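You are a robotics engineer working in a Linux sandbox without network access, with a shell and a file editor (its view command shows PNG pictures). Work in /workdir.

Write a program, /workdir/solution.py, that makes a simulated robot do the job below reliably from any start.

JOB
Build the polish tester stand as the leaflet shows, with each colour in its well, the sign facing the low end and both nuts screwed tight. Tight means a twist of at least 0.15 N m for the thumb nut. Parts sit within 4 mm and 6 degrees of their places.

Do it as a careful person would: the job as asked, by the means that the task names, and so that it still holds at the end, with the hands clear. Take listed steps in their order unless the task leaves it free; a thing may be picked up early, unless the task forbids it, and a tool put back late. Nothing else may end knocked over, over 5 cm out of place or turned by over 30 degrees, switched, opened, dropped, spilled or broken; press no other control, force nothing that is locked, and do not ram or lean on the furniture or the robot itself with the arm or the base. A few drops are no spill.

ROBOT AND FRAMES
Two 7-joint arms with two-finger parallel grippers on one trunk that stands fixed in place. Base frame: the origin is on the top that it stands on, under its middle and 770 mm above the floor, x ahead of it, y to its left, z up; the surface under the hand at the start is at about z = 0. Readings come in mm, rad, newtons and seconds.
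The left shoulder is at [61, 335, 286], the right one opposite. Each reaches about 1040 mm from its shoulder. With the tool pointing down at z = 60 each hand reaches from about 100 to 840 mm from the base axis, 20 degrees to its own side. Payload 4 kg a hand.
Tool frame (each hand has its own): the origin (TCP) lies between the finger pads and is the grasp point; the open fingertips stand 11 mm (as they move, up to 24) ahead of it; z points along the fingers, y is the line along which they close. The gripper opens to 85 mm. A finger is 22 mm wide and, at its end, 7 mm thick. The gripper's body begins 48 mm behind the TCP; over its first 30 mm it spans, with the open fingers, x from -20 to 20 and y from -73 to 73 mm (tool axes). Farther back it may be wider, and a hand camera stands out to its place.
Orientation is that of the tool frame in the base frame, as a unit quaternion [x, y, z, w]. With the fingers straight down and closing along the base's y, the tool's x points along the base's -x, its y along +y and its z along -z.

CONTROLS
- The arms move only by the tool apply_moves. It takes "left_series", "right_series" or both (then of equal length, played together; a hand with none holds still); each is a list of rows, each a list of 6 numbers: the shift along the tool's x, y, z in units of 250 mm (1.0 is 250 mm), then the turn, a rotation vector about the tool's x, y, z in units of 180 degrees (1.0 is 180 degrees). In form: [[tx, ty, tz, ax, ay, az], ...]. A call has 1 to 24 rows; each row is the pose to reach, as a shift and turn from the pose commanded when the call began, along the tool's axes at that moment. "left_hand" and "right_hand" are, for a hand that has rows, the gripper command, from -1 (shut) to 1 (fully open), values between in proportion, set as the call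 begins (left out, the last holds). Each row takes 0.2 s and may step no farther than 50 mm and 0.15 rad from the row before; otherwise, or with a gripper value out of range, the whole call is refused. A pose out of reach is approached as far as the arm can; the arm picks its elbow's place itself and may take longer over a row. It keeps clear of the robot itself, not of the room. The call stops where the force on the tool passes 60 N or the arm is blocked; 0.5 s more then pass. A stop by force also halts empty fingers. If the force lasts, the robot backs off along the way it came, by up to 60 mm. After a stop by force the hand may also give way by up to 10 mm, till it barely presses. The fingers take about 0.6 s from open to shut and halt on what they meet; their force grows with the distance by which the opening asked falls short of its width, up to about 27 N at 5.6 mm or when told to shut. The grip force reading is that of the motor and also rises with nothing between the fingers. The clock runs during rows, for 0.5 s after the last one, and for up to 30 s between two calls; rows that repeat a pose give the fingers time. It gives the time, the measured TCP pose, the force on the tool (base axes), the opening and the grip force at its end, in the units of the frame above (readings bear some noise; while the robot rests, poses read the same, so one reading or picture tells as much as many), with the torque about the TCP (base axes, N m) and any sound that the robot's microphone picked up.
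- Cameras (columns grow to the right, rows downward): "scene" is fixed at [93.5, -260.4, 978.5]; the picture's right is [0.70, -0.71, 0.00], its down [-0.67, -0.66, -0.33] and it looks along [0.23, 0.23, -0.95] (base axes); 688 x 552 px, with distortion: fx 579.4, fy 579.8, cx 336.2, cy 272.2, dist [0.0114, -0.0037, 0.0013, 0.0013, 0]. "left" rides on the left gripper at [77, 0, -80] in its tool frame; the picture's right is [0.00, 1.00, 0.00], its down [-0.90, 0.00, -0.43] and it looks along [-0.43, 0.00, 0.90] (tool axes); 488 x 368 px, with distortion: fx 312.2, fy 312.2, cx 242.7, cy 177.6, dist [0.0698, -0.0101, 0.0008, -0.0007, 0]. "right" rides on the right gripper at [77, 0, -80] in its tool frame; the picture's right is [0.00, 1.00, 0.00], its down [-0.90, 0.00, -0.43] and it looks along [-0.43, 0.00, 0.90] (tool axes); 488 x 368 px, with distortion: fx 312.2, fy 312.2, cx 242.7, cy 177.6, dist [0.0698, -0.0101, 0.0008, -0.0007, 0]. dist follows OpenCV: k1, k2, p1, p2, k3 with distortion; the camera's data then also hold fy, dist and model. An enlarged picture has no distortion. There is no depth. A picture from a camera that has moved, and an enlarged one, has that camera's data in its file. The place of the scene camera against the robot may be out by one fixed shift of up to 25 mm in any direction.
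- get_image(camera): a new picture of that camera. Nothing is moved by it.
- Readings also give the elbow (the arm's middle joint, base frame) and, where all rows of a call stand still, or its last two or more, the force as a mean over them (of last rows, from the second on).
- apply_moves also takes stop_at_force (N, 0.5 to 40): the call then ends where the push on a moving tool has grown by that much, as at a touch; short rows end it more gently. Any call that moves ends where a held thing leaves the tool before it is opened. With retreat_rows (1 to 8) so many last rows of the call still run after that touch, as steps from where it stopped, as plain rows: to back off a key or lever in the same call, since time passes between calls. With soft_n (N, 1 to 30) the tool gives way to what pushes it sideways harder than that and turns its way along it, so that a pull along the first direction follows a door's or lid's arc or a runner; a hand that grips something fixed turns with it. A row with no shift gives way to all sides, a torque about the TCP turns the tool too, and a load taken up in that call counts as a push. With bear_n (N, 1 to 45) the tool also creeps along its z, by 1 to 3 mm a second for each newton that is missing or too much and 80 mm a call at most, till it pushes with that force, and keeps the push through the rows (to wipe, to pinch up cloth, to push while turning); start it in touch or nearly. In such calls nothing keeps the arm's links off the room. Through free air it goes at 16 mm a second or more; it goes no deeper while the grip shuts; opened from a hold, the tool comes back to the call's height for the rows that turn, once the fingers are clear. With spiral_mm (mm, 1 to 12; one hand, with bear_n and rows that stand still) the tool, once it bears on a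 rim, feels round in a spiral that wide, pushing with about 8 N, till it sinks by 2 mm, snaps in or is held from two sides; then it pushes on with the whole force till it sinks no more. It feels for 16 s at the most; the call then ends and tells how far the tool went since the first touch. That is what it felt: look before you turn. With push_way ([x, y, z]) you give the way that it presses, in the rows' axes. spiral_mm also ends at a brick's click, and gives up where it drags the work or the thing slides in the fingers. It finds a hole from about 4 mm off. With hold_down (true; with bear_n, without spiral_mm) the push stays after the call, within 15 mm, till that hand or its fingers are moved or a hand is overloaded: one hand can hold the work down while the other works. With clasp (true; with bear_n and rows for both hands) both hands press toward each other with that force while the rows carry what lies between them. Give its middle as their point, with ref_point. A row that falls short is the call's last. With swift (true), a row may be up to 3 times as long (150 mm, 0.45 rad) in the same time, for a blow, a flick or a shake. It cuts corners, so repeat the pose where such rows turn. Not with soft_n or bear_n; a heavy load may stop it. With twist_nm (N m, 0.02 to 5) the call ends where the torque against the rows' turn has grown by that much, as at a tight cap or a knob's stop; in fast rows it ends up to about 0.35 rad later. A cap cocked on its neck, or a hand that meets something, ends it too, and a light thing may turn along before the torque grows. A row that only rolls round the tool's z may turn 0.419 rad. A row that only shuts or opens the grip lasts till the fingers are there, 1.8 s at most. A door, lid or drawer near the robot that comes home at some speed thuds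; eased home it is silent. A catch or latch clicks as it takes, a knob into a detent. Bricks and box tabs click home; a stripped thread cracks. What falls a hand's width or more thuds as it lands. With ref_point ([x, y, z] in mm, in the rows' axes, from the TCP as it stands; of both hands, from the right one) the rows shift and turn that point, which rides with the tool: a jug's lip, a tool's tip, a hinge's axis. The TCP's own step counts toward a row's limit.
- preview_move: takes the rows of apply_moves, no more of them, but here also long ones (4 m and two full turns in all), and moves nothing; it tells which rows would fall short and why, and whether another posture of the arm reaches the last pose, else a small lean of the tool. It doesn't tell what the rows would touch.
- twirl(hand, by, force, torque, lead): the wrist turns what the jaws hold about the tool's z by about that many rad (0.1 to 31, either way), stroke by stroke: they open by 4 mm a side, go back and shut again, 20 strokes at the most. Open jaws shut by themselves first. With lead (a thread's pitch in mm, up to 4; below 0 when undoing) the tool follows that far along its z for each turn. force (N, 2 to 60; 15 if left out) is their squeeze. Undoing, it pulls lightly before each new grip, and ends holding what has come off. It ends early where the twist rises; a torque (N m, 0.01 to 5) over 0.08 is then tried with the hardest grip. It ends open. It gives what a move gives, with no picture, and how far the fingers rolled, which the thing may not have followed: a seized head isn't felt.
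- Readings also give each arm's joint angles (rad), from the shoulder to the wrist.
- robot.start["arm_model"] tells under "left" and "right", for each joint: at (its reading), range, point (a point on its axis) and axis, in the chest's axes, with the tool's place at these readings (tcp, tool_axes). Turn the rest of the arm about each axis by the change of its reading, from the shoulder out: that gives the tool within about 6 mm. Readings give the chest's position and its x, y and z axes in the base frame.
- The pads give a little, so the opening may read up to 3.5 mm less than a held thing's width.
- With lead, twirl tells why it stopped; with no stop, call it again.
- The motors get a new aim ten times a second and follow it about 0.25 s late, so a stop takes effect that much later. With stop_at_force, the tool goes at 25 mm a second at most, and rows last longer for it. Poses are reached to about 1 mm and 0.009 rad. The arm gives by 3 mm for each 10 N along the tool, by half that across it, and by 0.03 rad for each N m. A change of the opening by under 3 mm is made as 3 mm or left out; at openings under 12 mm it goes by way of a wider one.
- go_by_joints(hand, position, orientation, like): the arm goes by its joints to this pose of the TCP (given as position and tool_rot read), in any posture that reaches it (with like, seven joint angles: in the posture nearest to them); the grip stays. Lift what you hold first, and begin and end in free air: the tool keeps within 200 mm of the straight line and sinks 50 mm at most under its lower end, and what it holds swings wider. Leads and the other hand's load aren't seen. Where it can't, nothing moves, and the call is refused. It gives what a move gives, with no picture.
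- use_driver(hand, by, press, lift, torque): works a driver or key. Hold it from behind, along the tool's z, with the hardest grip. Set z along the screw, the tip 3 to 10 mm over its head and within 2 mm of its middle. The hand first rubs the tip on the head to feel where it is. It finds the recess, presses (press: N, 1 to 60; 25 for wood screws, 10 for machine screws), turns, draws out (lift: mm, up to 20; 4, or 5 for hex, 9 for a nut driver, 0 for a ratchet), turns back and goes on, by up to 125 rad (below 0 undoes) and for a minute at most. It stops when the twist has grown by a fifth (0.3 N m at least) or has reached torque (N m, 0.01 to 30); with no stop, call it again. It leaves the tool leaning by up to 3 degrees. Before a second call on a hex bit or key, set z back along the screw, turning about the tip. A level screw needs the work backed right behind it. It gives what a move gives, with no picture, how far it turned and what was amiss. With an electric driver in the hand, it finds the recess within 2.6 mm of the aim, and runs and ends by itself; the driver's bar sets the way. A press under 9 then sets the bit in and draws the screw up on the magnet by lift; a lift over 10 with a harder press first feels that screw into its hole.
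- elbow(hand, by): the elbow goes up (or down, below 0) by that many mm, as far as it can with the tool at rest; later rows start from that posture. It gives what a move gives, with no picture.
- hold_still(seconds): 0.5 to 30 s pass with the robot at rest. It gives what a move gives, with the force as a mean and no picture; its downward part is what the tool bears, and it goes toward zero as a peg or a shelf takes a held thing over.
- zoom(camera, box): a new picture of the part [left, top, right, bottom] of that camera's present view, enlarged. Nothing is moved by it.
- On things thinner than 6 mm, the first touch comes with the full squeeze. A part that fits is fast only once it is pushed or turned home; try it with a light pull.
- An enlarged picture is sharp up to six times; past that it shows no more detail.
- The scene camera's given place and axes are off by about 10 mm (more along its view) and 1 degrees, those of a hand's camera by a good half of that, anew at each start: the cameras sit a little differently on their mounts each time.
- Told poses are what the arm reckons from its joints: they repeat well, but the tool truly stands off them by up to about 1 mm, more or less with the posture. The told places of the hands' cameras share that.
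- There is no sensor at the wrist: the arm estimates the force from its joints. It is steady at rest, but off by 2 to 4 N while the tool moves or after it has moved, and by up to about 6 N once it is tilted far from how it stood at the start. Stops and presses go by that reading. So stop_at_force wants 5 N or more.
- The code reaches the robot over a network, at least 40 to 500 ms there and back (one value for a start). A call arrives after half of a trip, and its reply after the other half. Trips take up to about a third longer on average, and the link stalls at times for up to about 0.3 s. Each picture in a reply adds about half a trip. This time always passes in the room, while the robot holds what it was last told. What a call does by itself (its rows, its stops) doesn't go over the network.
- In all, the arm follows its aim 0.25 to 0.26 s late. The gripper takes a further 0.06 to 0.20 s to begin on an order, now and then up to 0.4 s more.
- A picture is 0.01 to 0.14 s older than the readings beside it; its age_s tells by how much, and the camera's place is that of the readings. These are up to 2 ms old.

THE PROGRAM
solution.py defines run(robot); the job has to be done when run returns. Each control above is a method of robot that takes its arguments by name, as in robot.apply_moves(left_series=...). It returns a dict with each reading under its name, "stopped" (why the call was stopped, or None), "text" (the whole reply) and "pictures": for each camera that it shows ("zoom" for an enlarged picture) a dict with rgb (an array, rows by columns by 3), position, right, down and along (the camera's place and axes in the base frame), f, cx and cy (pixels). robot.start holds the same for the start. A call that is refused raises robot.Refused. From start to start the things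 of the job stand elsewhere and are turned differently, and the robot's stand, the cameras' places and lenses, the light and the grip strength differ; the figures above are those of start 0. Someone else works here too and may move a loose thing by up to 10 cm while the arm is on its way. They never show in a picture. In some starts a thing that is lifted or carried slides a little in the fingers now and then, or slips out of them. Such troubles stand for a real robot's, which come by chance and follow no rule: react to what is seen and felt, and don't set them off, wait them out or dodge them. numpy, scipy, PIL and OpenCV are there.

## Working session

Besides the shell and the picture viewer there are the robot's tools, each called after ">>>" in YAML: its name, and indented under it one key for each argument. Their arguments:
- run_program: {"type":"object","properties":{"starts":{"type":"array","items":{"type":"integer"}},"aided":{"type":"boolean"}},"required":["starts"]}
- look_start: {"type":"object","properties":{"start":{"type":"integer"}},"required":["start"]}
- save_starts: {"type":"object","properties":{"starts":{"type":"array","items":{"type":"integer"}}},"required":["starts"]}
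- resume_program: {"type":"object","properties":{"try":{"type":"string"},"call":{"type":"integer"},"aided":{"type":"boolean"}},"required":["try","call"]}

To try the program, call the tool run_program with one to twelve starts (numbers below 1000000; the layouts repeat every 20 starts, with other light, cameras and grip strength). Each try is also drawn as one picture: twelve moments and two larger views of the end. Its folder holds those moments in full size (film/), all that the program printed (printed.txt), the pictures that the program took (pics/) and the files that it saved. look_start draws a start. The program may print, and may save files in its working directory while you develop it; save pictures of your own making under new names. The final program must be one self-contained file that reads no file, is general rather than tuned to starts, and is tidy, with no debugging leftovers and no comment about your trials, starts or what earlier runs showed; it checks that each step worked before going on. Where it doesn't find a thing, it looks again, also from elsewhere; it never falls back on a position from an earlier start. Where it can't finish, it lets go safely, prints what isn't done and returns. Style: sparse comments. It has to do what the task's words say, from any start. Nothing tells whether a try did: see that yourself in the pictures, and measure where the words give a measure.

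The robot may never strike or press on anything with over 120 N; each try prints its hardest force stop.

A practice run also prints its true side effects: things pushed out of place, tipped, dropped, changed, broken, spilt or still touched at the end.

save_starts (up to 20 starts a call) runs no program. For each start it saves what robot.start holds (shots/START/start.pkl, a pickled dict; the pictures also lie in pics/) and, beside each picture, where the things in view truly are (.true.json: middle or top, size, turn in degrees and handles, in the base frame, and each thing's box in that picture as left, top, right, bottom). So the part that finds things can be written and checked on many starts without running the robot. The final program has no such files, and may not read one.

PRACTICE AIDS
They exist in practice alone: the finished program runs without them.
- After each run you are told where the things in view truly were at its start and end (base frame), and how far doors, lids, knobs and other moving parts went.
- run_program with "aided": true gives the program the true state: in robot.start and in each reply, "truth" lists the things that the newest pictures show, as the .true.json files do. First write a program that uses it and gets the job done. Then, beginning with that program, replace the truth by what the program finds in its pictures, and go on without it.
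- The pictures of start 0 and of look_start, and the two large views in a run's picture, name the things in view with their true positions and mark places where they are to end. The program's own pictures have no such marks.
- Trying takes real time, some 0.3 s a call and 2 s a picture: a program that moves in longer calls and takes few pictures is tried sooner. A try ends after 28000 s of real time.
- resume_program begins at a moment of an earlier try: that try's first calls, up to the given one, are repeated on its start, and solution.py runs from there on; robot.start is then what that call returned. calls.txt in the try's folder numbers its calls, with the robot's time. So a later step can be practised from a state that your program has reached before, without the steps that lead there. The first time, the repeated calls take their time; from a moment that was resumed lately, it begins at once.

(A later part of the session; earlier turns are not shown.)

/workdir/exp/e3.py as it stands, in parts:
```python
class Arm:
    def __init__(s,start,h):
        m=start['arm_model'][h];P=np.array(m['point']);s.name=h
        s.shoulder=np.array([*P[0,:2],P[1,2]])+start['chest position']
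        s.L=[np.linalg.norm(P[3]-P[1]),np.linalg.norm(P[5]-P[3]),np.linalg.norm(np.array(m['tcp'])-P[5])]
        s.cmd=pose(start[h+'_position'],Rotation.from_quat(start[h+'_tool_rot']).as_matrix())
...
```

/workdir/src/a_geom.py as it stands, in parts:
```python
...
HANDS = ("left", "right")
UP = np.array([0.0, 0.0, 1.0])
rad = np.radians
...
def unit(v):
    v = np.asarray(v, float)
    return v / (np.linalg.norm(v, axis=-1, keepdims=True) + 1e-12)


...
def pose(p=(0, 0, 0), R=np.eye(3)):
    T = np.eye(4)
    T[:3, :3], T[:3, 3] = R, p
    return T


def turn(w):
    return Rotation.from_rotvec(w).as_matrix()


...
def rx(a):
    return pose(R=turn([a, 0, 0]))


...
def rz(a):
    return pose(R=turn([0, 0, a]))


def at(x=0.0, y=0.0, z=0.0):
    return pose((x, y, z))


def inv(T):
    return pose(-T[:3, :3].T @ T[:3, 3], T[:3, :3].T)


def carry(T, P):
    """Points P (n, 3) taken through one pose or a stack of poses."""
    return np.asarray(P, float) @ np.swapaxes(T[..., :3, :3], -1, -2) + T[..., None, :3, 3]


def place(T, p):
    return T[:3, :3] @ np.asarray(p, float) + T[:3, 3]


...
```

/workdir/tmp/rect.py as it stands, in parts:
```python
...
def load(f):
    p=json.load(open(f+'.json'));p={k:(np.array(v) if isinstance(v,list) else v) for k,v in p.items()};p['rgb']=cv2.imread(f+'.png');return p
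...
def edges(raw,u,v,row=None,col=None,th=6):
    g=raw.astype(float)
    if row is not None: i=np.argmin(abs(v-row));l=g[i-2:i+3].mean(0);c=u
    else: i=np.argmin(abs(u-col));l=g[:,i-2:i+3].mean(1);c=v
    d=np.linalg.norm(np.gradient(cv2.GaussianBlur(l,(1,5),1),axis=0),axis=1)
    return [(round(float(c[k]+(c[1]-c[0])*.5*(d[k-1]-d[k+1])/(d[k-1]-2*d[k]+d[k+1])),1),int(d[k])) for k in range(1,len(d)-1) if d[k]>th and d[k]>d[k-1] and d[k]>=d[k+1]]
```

View /workdir/tmp/a.png

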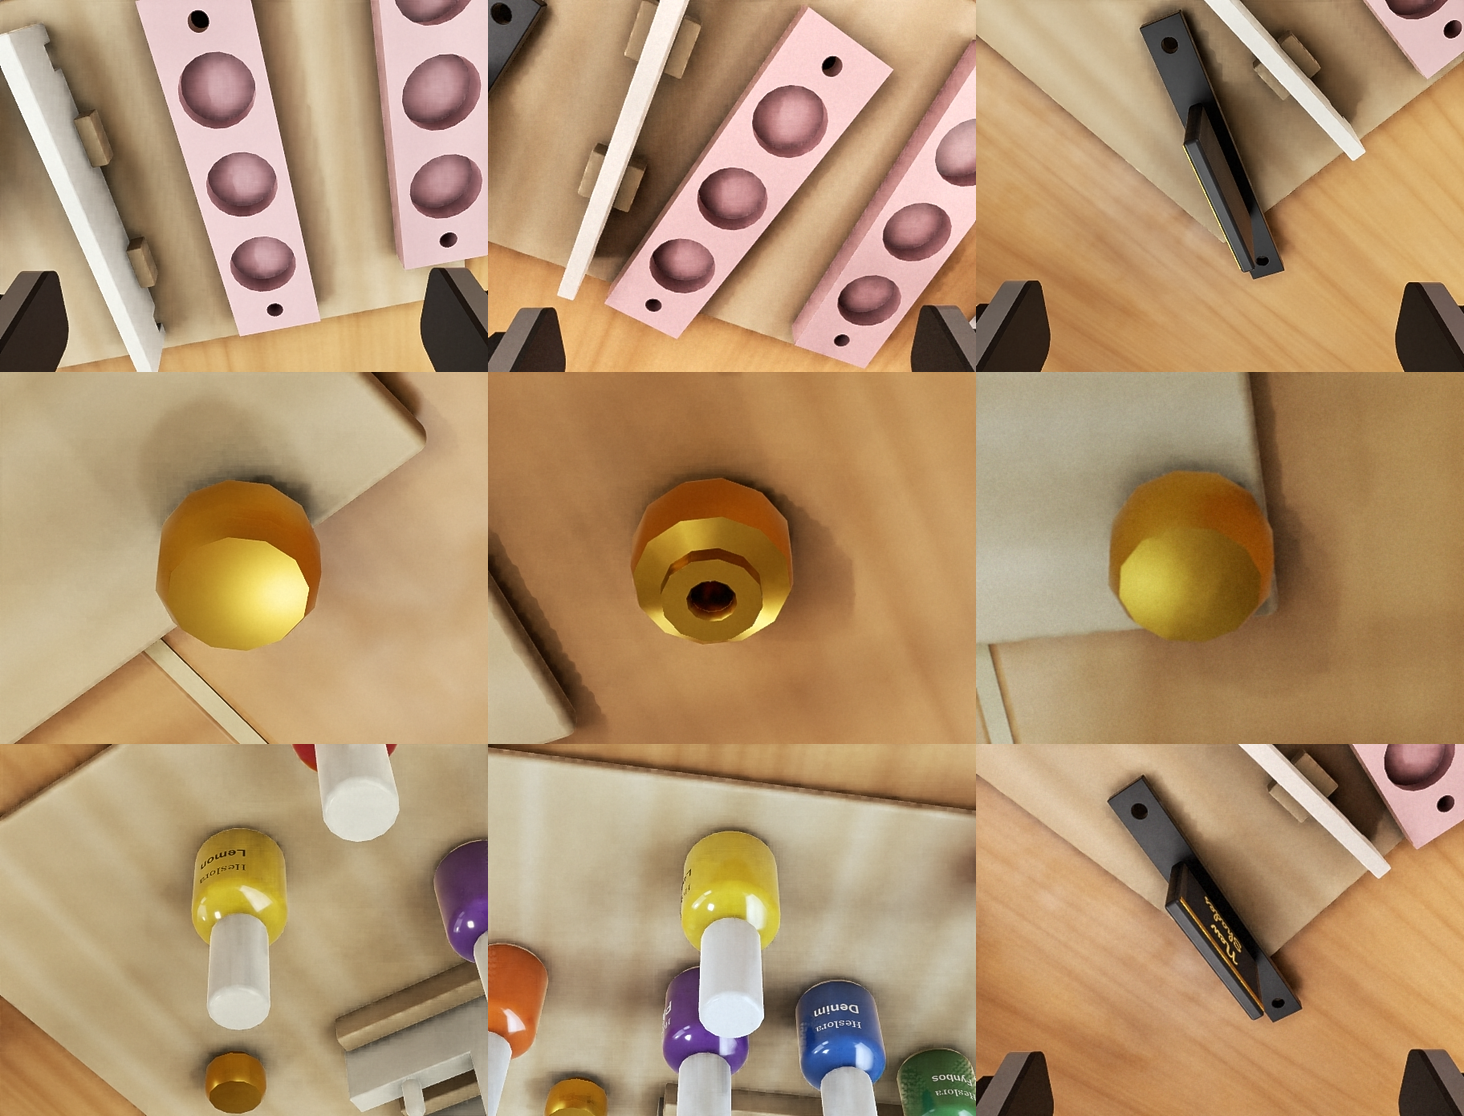

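```bash
cd /workdir; cat > src/b_shapes.py <<'E'


# ---------------------------------------------------------------- shapes (mm, origin under the part)

def box(x0, x1, y0, y1, z0, z1):
    return np.array([[x0, y0, z0], [x1, y1, z1]], float)


def mirrored(*boxes):
    return list(boxes) + [box(-b[1, 0], -b[0, 0], b[0, 1], b[1, 1], b[0, 2], b[1, 2]) for b in boxes]


def box_distance(P, B):
    """Signed distance of points (..., 3) from boxes (m, 2, 3), as (..., m)."""
    d = np.abs(P[..., None, :] - B.mean(1)) - (B[:, 1] - B[:, 0]) / 2
    return np.linalg.norm(np.maximum(d, 0), axis=-1) + np.minimum(d.max(-1), 0)


def ring(n):
    a = np.arange(n) * 2 * np.pi / n
    return np.c_[np.cos(a), np.sin(a), np.zeros(n)]


class Shape:
    """Boxes, solids turned about an upright axis (x, y, [(radius, z), ...]) and round holes (x, y, z, radius, facing)."""

    def __init__(self, boxes=(), turned=(), holes=(), step=3.0):
        self.boxes = np.array(boxes, float).reshape(-1, 2, 3)
        self.turned = [(np.array([x, y, 0.0]), np.array(p, float)) for x, y, p in turned]
        self.holes = holes
        drums = [(c[0], c[1], (a[0] + b[0]) / 2, a[1], b[1]) for c, p in self.turned for a, b in zip(p, p[1:]) if b[1] > a[1]]
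        self.drums = np.array(drums, float).reshape(-1, 5)
        self.hull = np.array([*self.boxes, *(box(x - r, x + r, y - r, y + r, a, b) for x, y, r, a, b in drums)])
        self.lo, self.hi = self.hull[:, 0].min(0), self.hull[:, 1].max(0)
        self.middle, self.radius = (self.lo + self.hi) / 2, np.linalg.norm(self.hi - self.lo) / 2
        self.edges = self.sharp_edges(step)

    def distance(self, P):
        d = box_distance(P, self.boxes).min(-1, initial=1e6)
        for x, y, r, a, b in self.drums:
            u, v = np.hypot(P[..., 0] - x, P[..., 1] - y) - r, np.abs(P[..., 2] - (a + b) / 2) - (b - a) / 2
            d = np.minimum(d, np.hypot(np.maximum(u, 0), np.maximum(v, 0)) + np.minimum(np.maximum(u, v), 0))
        return d

    def sharp_edges(self, step):
        """Samples of the edges: place, direction and the normals of the two faces that meet there."""
        out, E = [], np.eye(3)
        for b in self.boxes:
            for k in range(3):
                i, j = (k + 1) % 3, (k + 2) % 3
                n = max(1, int((b[1, k] - b[0, k] - 2) / min(step, (b[1, k] - b[0, k]) / 5 + 0.5)))
                for si, sj in ((0, 0), (0, 1), (1, 0), (1, 1)):
                    P = np.zeros((n, 3))
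                    P[:, k] = b[0, k] + 1 + (np.arange(n) + 0.5) / n * (b[1, k] - b[0, k] - 2)
                    P[:, i], P[:, j] = b[si, i], b[sj, j]
                    u, v = E[i] * (2 * si - 1), E[j] * (2 * sj - 1)
                    free = np.all([self.distance(P + 0.2 * w) > 0 for w in (u + v, u - v, v - u)], 0)
                    out += [(p, E[k], u, v) for p in P[free]]
        for x, y, z, r, facing in self.holes:
            out += [((x, y, z) + r * d, np.cross(UP, d), facing * UP, -d) for d in ring(int(16 + r))]
        for c, profile in self.turned:
            normals = self.profile_normals(profile)
            for (r, z), a, b in zip(profile[1:], normals, normals[1:]):
                out += [(c + r * d + z * UP, np.cross(UP, d), a[0] * d + a[1] * UP, b[0] * d + b[1] * UP) for d in ring(int(12 + 2 * r))]
        return np.array(out)

    @staticmethod
    def profile_normals(profile):
        d = np.diff(profile, axis=0)
        return unit(np.c_[d[:, 1], -d[:, 0]])

    def outline(self, eye):
        """Edge samples that face an eye (in the shape's frame), the flanks of turned solids included."""
        E = self.edges
        facing = np.einsum("nkj,nj->nk", E[:, 2:], unit(eye - E[:, 0]))
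        out = [E[facing.max(1) > 0.08]]
        for c, profile in self.turned:
            e = eye - c
            for a, b, n in zip(profile, profile[1:], self.profile_normals(profile)):
                cos = (a[0] * n[0] - (e[2] - a[1]) * n[1]) / (np.hypot(e[0], e[1]) * n[0] + 1e-9)
                if abs(cos) < 0.97 and b[1] - a[1] > 2:
                    k = int(np.linalg.norm(b - a) / 1.5)
                    S = a + (b - a) * ((np.arange(k) + 0.5) / k)[:, None]
                    for sign in (-1, 1):
                        angle = np.arctan2(e[1], e[0]) + sign * np.arccos(cos)
                        d = np.array([np.cos(angle), np.sin(angle), 0])
                        along, normal = unit((b - a)[0] * d + (b - a)[1] * UP), n[0] * d + n[1] * UP
                        out.append(np.array([(c + r * d + z * UP, along, normal, normal) for r, z in S]))
        return np.concatenate(out)

    def hides(self, P, eye, grow=0.0):
        """Whether the shape stands between each point and the eye, all in its own frame."""
        D = eye - P
        D[np.abs(D) < 1e-6] = 1e-6
        hidden = np.zeros(len(P), bool)
        if len(self.boxes):
            a = (self.boxes[:, 0] - grow - P[:, None]) / D[:, None]
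            b = (self.boxes[:, 1] + grow - P[:, None]) / D[:, None]
            near, far = np.minimum(a, b).max(-1), np.maximum(a, b).min(-1)
            hidden |= (np.minimum(far, 1) > np.maximum(near, 0)).any(1)
        for x, y, r, z0, z1 in self.drums:
            Q, DD = P[:, :2] - (x, y), (D[:, :2] ** 2).sum(1)
            mid = -(Q * D[:, :2]).sum(1) / DD
            half = np.sqrt(np.maximum(mid ** 2 - ((Q ** 2).sum(1) - (r + grow) ** 2) / DD, 0))
            a, b = (z0 - grow - P[:, 2]) / D[:, 2], (z1 + grow - P[:, 2]) / D[:, 2]
            hidden |= np.minimum(np.minimum(mid + half, np.maximum(a, b)), 1) > np.maximum(np.maximum(mid - half, np.minimum(a, b)), 0)
        return hidden


SPAN = 75.0          # the slots, the pegs' holes and the studs lie this far to each side
WELLS = (-43.0, 0.0, 43.0)
PEG_Y, STEP_Z = (-42.0, 9.0), (34.0, 68.0)
NOTCH_Y, POST_Y, POST_Z, STUD_Z = 24.5, 55.0, 152.0, 169.0
FLOOR_Z, RAIL_Z = 12.0, 28.0

BASE = Shape([box(-100, 100, -81, 81, 0, FLOOR_Z)] + mirrored(
    box(60, 69.2, -77, 77, FLOOR_Z, RAIL_Z), box(80.8, 90, -77, 77, FLOOR_Z, RAIL_Z),
    box(69.2, 80.8, -77, -67.8, FLOOR_Z, RAIL_Z), box(69.2, 80.8, 67.8, 77, FLOOR_Z, RAIL_Z)))
SIDE = Shape(
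    [box(-5, 5, -67, -18, 0, STEP_Z[0]), box(-5, 5, -18, 19.5, 0, STEP_Z[1]), box(-5, 5, 19.5, 29.5, 0, 40),
     box(-5, 5, 29.5, 43, 0, STEP_Z[1]), box(-5, 5, 43, 67, 0, POST_Z)],
    [(0, y, [(3.5, z), (3.5, z + 12), (2.3, z + 14), (0, z + 14)]) for y, z in zip(PEG_Y, STEP_Z)]
    + [(0, POST_Y, [(3, POST_Z), (3, STUD_Z - 1), (2.2, STUD_Z), (0, STUD_Z)])])
BRACE = Shape([box(-88, 88, -4, 4, 8, 35), box(-69.2, 69.2, -4, 4, 0, 8)] + mirrored(box(80.8, 88, -4, 4, 0, 8)))
TRAY = Shape([box(-87, 87, -22, 22, 0, 15)],
             holes=[(x, 0, 15, 16.5, 1) for x in WELLS] + [(x, 0, z, 4.5, f) for x in (-SPAN, SPAN) for z, f in ((15, 1), (0, -1))])
SIGN = Shape([box(-87, 87, -11, 11, 0, 8), box(-41, 41, -4, 4, 8, 56)], holes=[(x, 0, 8, 4.5, 1) for x in (-SPAN, SPAN)])
BOTTLE = Shape(turned=[(0, 0, [(0, 0), (14, 0), (15.3, 2), (15.3, 30), (13.5, 35), (8.5, 38), (8.5, 40), (8.5, 70.5), (7.5, 72), (0, 72)])])
NUT = Shape(turned=[(0, 0, [(0, 0), (7.4, 0), (7.4, 3.5), (12.8, 7), (12.8, 15), (10.3, 20), (0, 20)])], holes=[(0, 0, 0, 3.3, -1)])
E
cat > src/c_fit.py <<'E'


# ---------------------------------------------------------------- pictures and fitting

def fingertip(gap):
    """How far ahead of the TCP the fingers end at this opening."""
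    return np.interp(gap, [0, 20, 40, 60, 75, 85], [24, 23.5, 21.7, 18.3, 14.5, 11])


class Hand:
    """The fingers and their links at one opening, as they stand in a picture's way."""

    def __init__(self, gap):
        g, z = gap / 2, fingertip(gap)
        B = [box(-11, 11, g, g + 7, z - 38, z), box(-8, 8, g, g + 14, z - 45, z - 5), box(-20, 20, g - 4, g + 34, z - 70, z - 38)]
        self.boxes = np.array(B + [b[::-1] * (-1, -1, 1) * (1, 1, 0) + b * (0, 0, 1) for b in B])
        self.drums = []

    hides = Shape.hides


class Body:
    def __init__(self, shape, T=None):
        self.shape, self.T = shape, T

    @property
    def middle(self):
        return place(self.T, self.shape.middle)


class View:
    """One picture, without distortion. T is the camera's pose; tool and gap tell where its fingers were."""

    def __init__(self, picture, mount=np.eye(4), tool=None, gap=85.0):
        self.f, self.centre = picture["f"], np.array([picture["cx"], picture["cy"]])
        self.rgb = np.asarray(picture["rgb"], np.uint8)
        if picture.get("dist") is not None:
            K = np.array([[self.f, 0, self.centre[0]], [0, picture.get("fy", self.f), self.centre[1]], [0, 0, 1]])
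            self.rgb = cv2.undistort(self.rgb, K, np.array(picture["dist"], float), None, K * [[1], [self.f / K[1, 1]], [1]] + 0)
        axes = np.array([picture[k] for k in ("right", "down", "along")]).T
        self.told = pose(picture["position"], Rotation.from_matrix(axes).as_matrix())
        self.T = self.told @ mount
        self.size = np.array(self.rgb.shape[1::-1])
        self.fingers = None if tool is None else Body(Hand(gap), tool)
        self.smooth = cv2.GaussianBlur(np.sqrt(self.rgb.astype(np.float32) + 8) * 24, (0, 0), 0.8)

    def project(self, P):
        Q = (P - self.T[:3, 3]) @ self.T[:3, :3]
        return self.f * Q[..., :2] / np.maximum(Q[..., 2:], 1) + self.centre

    def on_level(self, uv, z):
        D = np.c_[(np.atleast_2d(uv) - self.centre) / self.f, np.ones(len(np.atleast_2d(uv)))] @ self.T[:3, :3].T
        return self.T[:3, 3] + D * ((z - self.T[2, 3]) / np.minimum(D[:, 2], -1e-3))[:, None]

    def pixel(self, p):
        """The size in mm of a pixel at point p."""
        return (p - self.T[:3, 3]) @ self.T[:3, 2] / self.f

    def sees(self, P, bodies, own=None, border=3):
        uv = self.project(P)
        seen = np.all((uv > border) & (uv < self.size - 1 - border), 1)
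        eye = self.T[:3, 3]
        for b in [*bodies, *([self.fingers] if self.fingers else [])]:
            if b is not self.fingers and seen.any():
                rays = unit(P[seen] - eye)
                if np.linalg.norm(np.cross(rays, b.middle - eye), axis=1).min() > b.shape.radius + 3:
                    continue
            back = inv(b.T)
            seen[seen] = ~b.shape.hides(carry(back, P[seen]), place(back, eye), -0.3 if b is own else 1.5 if b is self.fingers else 0.8)
        return seen

    def edges_of(self, body, bodies):
        """The body's visible edge samples: points in its own frame and their outward normals in the picture."""
        E = body.shape.outline(place(inv(body.T), self.T[:3, 3]))
        R, P = body.T[:3, :3], carry(body.T, E[:, 0])
        out = (E[:, 2] + E[:, 3]) @ R.T
        grounded = (P[:, 2] < 9.5) & (out[:, 2] < -0.5)
        keep = ~grounded & self.sees(P + 0.15 * out, [body] + [b for b in bodies if b is not body], body)
        E, P, out = E[keep], P[keep], out[keep]
        uv = self.project(P)
        along = self.project(P + E[:, 1] @ R.T) - uv
        normal = unit(along[:, ::-1] * (1, -1))
        normal *= np.where(np.sum((self.project(P + out) - uv) * normal, 1) < 0, -1, 1)[:, None]
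        keep = np.linalg.norm(along, axis=1) * self.pixel(body.middle) > 0.25
        return E[keep, 0], normal[keep]

    def strength(self, uv, normal, offsets):
        """How sharply the colour changes across each edge sample, at these offsets (px) along its normal."""
        total = 0
        for side in (-1.5, 0, 1.5):
            Q = (uv + side * normal[:, ::-1] * (1, -1))[:, None] + np.asarray(offsets)[:, None] * normal[:, None]
            total = total + sample(self.smooth, Q + 0.7 * normal[:, None]) - sample(self.smooth, Q - 0.7 * normal[:, None])
        return np.linalg.norm(total, axis=-1) / 3

    def match(self, uv, normal, reach):
        """For each edge sample, the offset (px) of the likeliest edge within reach, and a weight for it."""
        offsets = np.arange(-np.ceil(reach) - 1, np.ceil(reach) + 1.1, 0.5)
        S = self.strength(uv, normal, offsets)
        peak = (S[:, 1:-1] > S[:, :-2]) & (S[:, 1:-1] >= S[:, 2:])
        merit = peak * S[:, 1:-1] / (S[:, 1:-1] + 30) * np.exp(-0.5 * (offsets[1:-1] / (0.7 * reach)) ** 2)
        k, n = merit.argmax(1) + 1, np.arange(len(uv))
        a, b, c = S[n, k - 1], S[n, k], S[n, k + 1]
        found = offsets[k] + 0.25 * (a - c) / np.minimum(a - 2 * b + c, -1e-6)
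        return np.where(merit.max(1) > 0, found, 0), (merit.max(1) > 0) * b ** 2 / (b ** 2 + 14 ** 2)


def sample(image, uv):
    flat = np.asarray(uv, np.float32).reshape(-1, 2)
    grid = np.zeros((-(-max(len(flat), 1) // 1024) * 1024, 2), np.float32)
    grid[:len(flat)] = flat
    got = cv2.remap(image, grid.reshape(-1, 1024, 2), None, cv2.INTER_LINEAR, borderMode=cv2.BORDER_REPLICATE)
    return got.reshape(-1, *image.shape[2:])[:len(flat)].reshape(*np.shape(uv)[:-1], *image.shape[2:])


class Freedom:
    """A rigid motion that a fit may give to some bodies or views: shifts (mm) and turns (degrees) in a frame, with their spreads."""

    def __init__(self, things, frame, shift, tilt):
        self.things = list(things)
        self.frames = dict(zip(map(id, self.things), frame if isinstance(frame, list) else [frame] * len(self.things)))
        self.spread = np.r_[np.broadcast_to(shift, 3), rad(np.broadcast_to(tilt, 3))] + 1e-6
        self.moved = np.zeros(6)

    def rows(self, thing, P, pull):
        if id(thing) not in self.frames:
            return np.zeros((len(P), 6))
        F = self.frames[id(thing)]
        return np.c_[pull @ F[:3, :3], np.cross(P - F[:3, 3], pull) @ F[:3, :3]]

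    def apply(self, step):
        self.moved += step
        for thing in self.things:
            F = self.frames[id(thing)]
            thing.T = F @ pose(step[:3], turn(step[3:])) @ inv(F) @ thing.T


def pair_edges(views, bodies, others, reach):
    """Model edge samples paired with picture edges found within reach (mm)."""
    pairs = []
    for view in views:
        for body in bodies:
            X, normal = view.edges_of(body, [*bodies, *others])
            if len(X):
                uv, pixel = view.project(carry(body.T, X)), view.pixel(body.middle)
                offset, weight = view.match(uv, normal, max(1.5, reach / pixel))
                pairs.append((view, body, X, normal, uv + offset[:, None] * normal, weight, max(0.5, 0.4 * reach / pixel)))
    return pairs


def adjust(pairs, freedoms, rounds=3, trust=1.0):
    """Robust least squares over the freedoms. Returns the covariance of their motions."""
    prior = np.concatenate([f.spread for f in freedoms]) ** -2.0
    H = np.diag(prior)
    for _ in range(rounds):
        H, g = np.diag(prior), -prior * np.concatenate([f.moved for f in freedoms])
        for view, body, X, normal, target, weight, scale in pairs:
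            P = carry(body.T, X)
            Q = (P - view.T[:3, 3]) @ view.T[:3, :3]
            miss = np.sum((target - view.project(P)) * normal, 1)
            pull = (view.f / Q[:, 2:] * np.c_[normal, -np.sum(normal * Q[:, :2], 1) / Q[:, 2]]) @ view.T[:3, :3].T
            J = np.hstack([f.rows(body, P, pull) - f.rows(view, P, pull) for f in freedoms])
            w = weight / (1 + (miss / (scale * trust)) ** 2) / (2 * scale) ** 2
            H, g = H + J.T * w @ J, g + J.T @ (w * miss)
        for f, step in zip(freedoms, np.linalg.solve(H, g).reshape(-1, 6)):
            f.apply(step)
    return np.linalg.inv(H)


def fit(views, bodies, freedoms, others=(), reaches=(3, 1.5, 0.8, 0.5)):
    for reach in reaches:
        covariance = adjust(pair_edges(views, bodies, others, reach), freedoms)
    return covariance


def agreement(views, body, others=(), within=0.5):
    """The share of the body's visible edge samples that lie on a picture edge, and their number."""
    hits = [weight * (np.abs(np.sum((target - view.project(carry(body.T, X))) * normal, 1)) < max(1.0, within / view.pixel(body.middle)))
            for view, _, X, normal, target, weight, _ in pair_edges(views, [body], others, 1.5 * within)]
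    hits = np.concatenate(hits + [[]])
    return (hits.mean() if len(hits) else 0.0), len(hits)


def snap(views, bodies, frame, shifts, others=(), movers=None):
    """Tries these motions (n, 6) of the bodies in a frame and keeps the one that puts most edges on picture edges."""
    steps = np.tile(np.eye(4), (len(shifts), 1, 1))
    steps[:, :3, :3], steps[:, :3, 3] = turn(shifts[:, 3:]), shifts[:, :3]
    steps = frame @ steps @ inv(frame)
    score = np.zeros(len(steps))
    for view in views:
        for body in bodies:
            X, normal = view.edges_of(body, [*bodies, *others])
            X, normal = X[::1 + len(X) // 250], normal[::1 + len(X) // 250]
            if len(X):
                P = carry(body.T, X)
                uv = view.project(P)
                slide = np.sum((view.project(carry(steps, P)) - uv) * normal, -1)
                reach = int(min(np.abs(slide).max(), 80)) + 2
                S = view.strength(uv, normal, np.arange(-reach, reach + 1.0))
                S = cv2.GaussianBlur(S / (S + 25), (0, 1), max(0.5, 0.4 / view.pixel(body.middle)))
                score += S[np.arange(len(X)), np.clip(np.rint(slide).astype(int) + reach, 0, 2 * reach)].sum(1)
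    for body in movers or bodies:
        body.T = steps[score.argmax()] @ body.T


def lattice(x=(0, 1), y=(0, 1), z=(0, 1), roll=(0, 1), pitch=(0, 1), yaw=(0, 1)):
    """All motions within (range, step) of each shift (mm) and turn (degrees)."""
    axes = [np.arange(-int(r / s), int(r / s) + 1) * s for r, s in (x, y, z, roll, pitch, yaw)]
    return np.stack(np.meshgrid(*axes), -1).reshape(-1, 6) * np.r_[1, 1, 1, rad([1, 1, 1])]
E
cat > dev.py <<'E'
import glob,pickle,sys,time,json,os
for _f in sorted(glob.glob('/workdir/src/*.py')):exec(compile(open(_f).read(),_f,'exec'))
np.set_printoptions(precision=2,suppress=True,linewidth=170)
NOM=pose([77,0,-80],Rotation.from_matrix(np.array([[0,1,0],[-.9028,0,-.43],[-.43,0,.9028]]).T).as_matrix())
SHAPES={'base':BASE,'side':SIDE,'brace':BRACE,'tray':TRAY,'sign':SIGN,'polish tester':BOTTLE,'nut':NUT}
def truth_bodies(truth):
    L={(t['name'],tuple(t['centre'])):t for l in truth if l for t in l};out=[]
    for t in L.values():
        for k,S in SHAPES.items():
            if k in t['name'] and 'board' not in t['name']:
                if any(b.name==t['name'] and np.linalg.norm(b.middle-t['centre'])<20 for b in out):continue
                tilt=t['tilt'];T=at(*t['centre'])@rz(rad(t['yaw']))
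                if tilt:
                    T=T@rx(rad(-tilt if S is SIGN or (S is BOTTLE and t['yaw']<0 and t['centre'][0]>400) or (S is BOTTLE and t['yaw']>0 and t['centre'][0]<400) else tilt))
                b=Body(S,T@at(*-S.middle));b.name=t['name'];b.tilt=tilt;out.append(b)
    return out
def survey_data():
    D={}
    for f in sorted(glob.glob('/workdir/runs/00[67]_start*/data.pkl')):
        s=int(f.split('start')[1].split('/')[0])
        if s not in(21,33):D[s]=pickle.load(open(f,'rb'))
    return D
def mkview(p,mount=np.eye(4)):
    v=View(p,mount);v.fingers=Body(Hand(85),v.told@inv(NOM));v.hand=p['hand'];return v
def draw(view,bodies,k=2,col=(0,255,255)):
    im=cv2.resize(view.rgb,None,fx=k,fy=k,interpolation=cv2.INTER_CUBIC)[...,::-1].copy()
    for b in bodies:
        X,n=view.edges_of(b,bodies)
        for u in view.project(carry(b.T,X)):cv2.circle(im,tuple(((u+.5)*k*16-8).astype(int)),12,col,-1,cv2.LINE_AA,4)
    return im
def grid(ims,nc,f='/workdir/tmp/a.png'):
    h=max(i.shape[0] for i in ims);w=max(i.shape[1] for i in ims);M=np.zeros((h*-(-len(ims)//nc),w*nc,3),np.uint8)
    for k,i in enumerate(ims):M[k//nc*h:k//nc*h+i.shape[0],k%nc*w:k%nc*w+i.shape[1]]=i
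    cv2.imwrite(f,M)
E
cat > tmp/t.py <<'E'
exec(open('dev.py').read())
D=survey_data();mounts={};res=[]
for s,(P,tr) in D.items():
    B=[b for b in truth_bodies(tr) if b.shape is BASE][0];T0=B.T.copy();t=time.time()
    pairs=[];V=[]
    for p in P[4:10]:
        v=mkview(p);b=Body(BASE,T0.copy())
        snap([v],[b],b.T,lattice((16,1),(16,1),(8,4),yaw=(1.5,.75)))
        fit([v],[b],[Freedom([b],b.T,10,2)])
        a=agreement([v],b)
        if a[0]>.4 and a[1]>300:pairs+=[(v,B,*q[2:]) for q in pair_edges([v],[b],[],.5)];V.append(v)
        else:print('  bad',s,a)
    H={h:Freedom([v for v in V if v.hand==h],[v.told for v in V if v.hand==h],8,1) for h in HANDS}
    J=[Freedom([v],v.told,.4,.08) for v in V];FB=Freedom([B],B.T,(20,20,.3),(.05,.05,5))
    for tr_ in(100,10,1):C=adjust(pairs,[*H.values(),FB,*J],trust=tr_)
    mounts[s]={h:pose(H[h].moved[:3],turn(H[h].moved[3:])) for h in HANDS}
    print(s,*[np.r_[H[h].moved[:3],np.degrees(H[h].moved[3:])] for h in HANDS],'base',FB.moved[:3],'jit',np.abs([j.moved[:3] for j in J]).max().round(2),np.degrees(np.abs([j.moved[3:] for j in J]).max()).round(2),'%.1fs'%(time.time()-t),'%.2f'%agreement(V,B)[0])
    res.append((V,B))
print(np.sqrt(np.diag(C))[:12]*np.tile([1,1,1,57,57,57],2))
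pickle.dump(mounts,open('tmp/mounts.pkl','wb'))
grid([draw(res[4][0][i],[res[4][1]],1.5) for i in(0,1)],2)
E
python3 tmp/t.py
```

```text
0 [-0.53 14.07 -5.57  1.47  0.43 -0.49] [-5.93  3.11 -7.78 -0.13  0.74 -0.62] base [ 0.25  1.53 -0.02] jit 4.02 0.23 3.3s 0.56
16 [ 4.48  7.62 -4.73  0.96 -0.75 -0.69] [-2.37  3.48  4.66  0.85  0.16 -1.09] base [-0.19 -0.02  0.04] jit 0.98 0.06 3.0s 0.62
5 [ 0.62 18.26 -9.64  2.02  0.77  0.86] [ -7.04   6.92 -12.15   0.76   0.71   1.85] base [ 0.13 -0.44 -0.18] jit 1.51 0.15 3.0s 0.54
6 [-5.7   4.86  0.25  1.05  0.84 -1.38] [ 0.63 -0.67 -3.18 -0.21  0.2  -0.75] base [-0.64  0.02 -0.04] jit 0.27 0.16 2.7s 0.60
23 [-3.92  6.    7.31 -0.27 -0.09  0.98] [ 2.99  2.31  1.47 -0.61  0.07  0.31] base [ 0.94 -0.77  0.  ] jit 0.46 0.12 2.6s 0.59
24 [-3.46  2.75 -4.32 -0.19  0.43  1.91] [  2.1   -3.12 -11.99  -0.57  -0.31   1.29] base [ 0.01  0.35 -0.08] jit 0.7 0.1 2.8s 0.67
28 [-0.42  2.62  0.43  0.48  0.67  0.66] [ 2.86  2.06 -8.26 -0.    0.37  1.41] base [ 0.41 -1.74 -0.04] jit 0.48 0.09 2.7s 0.54
29 [-3.06 -0.84 -2.98 -0.16  0.58  0.9 ] [ 0.58  1.55 -0.79 -0.16  0.17  1.36] base [-0.77  0.02  0.02] jit 0.54 0.15 3.0s 0.53
30 [ 3.34 -1.86 -6.23  0.36 -0.57 -0.92] [-1.82  8.87  5.01  1.   -0.37 -0.5 ] base [ 0.6  -0.01 -0.05] jit 0.46 0.12 2.7s 0.61
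32 [ 0.05 -0.15 -5.76 -0.2  -0.27 -1.02] [ 0.21 -0.73 -3.82  0.07 -0.13 -0.75] base [ 0.7  -1.24 -0.02] jit 0.32 0.12 3.0s 0.65
  bad 35 (np.float64(0.3882672689935221), 587)
35 [-2.98  2.33 -7.34  0.06 -0.3   0.14] [ -1.05   3.67 -10.68  -0.28  -0.23   0.45] base [-0.3  -0.31 -0.04] jit 0.32 0.07 3.0s 0.55
  bad 37 (np.float64(0.3908132959193326), 645)
37 [ 4.16  8.59 -0.91  1.7  -0.55  0.04] [ 1.34  0.24  5.96  0.26  0.28 -0.76] base [ 3.63  2.97 -0.34] jit 3.19 0.41 2.7s 0.38
38 [  5.58   6.35 -10.11   1.07  -0.41  -0.2 ] [-1.88  7.14 -3.68  0.62  0.58  0.12] base [ 0.78 -0.06 -0.05] jit 0.94 0.06 2.6s 0.63
39 [-0.93  1.35  1.77  0.33  0.76 -0.55] [-2.42  0.11 -3.83  0.03 -0.5  -0.79] base [ 0.24 -0.1  -0.03] jit 0.56 0.15 2.7s 0.64
[0.77 0.77 0.39 0.13 0.13 0.48 0.78 0.76 0.39 0.13 0.13 0.48]
```

View /workdir/tmp/a.png

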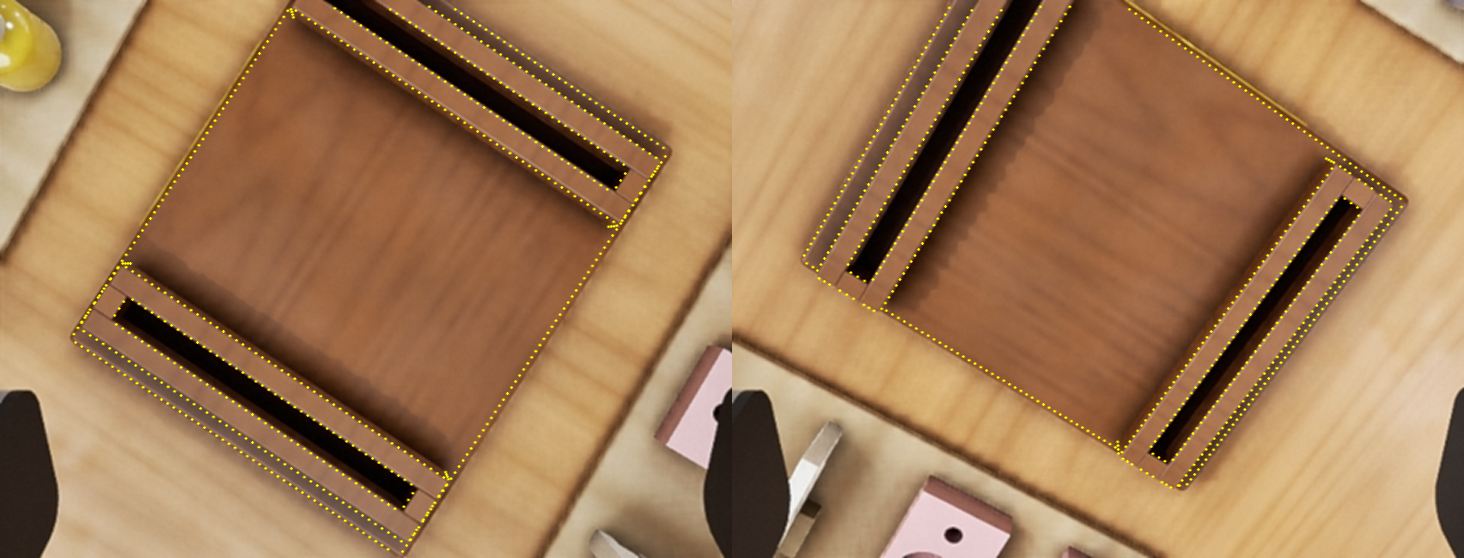

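```bash
cd /workdir; ls; ls src exp tmp runs
```

```text
dev.py
exp
mont.py
pics
runs
shots
solution.py
src
start0
tmp
exp:
e1.py
e2.py
e3.py
kin.py
lib0.py

runs:
002_start1
003_start6
004_start1
005_start7
006_start0
006_start16
006_start5
006_start6
007_start21
007_start23
007_start24
007_start28
007_start29
007_start30
007_start32
007_start33
007_start35
007_start37
007_start38
007_start39

src:
a_geom.py
b_shapes.py
c_fit.py

tmp:
a.png
b.png
m0.png
m1.png
m2.png
m3.png
m4.png
mounts.pkl
rect.py
t.py
```

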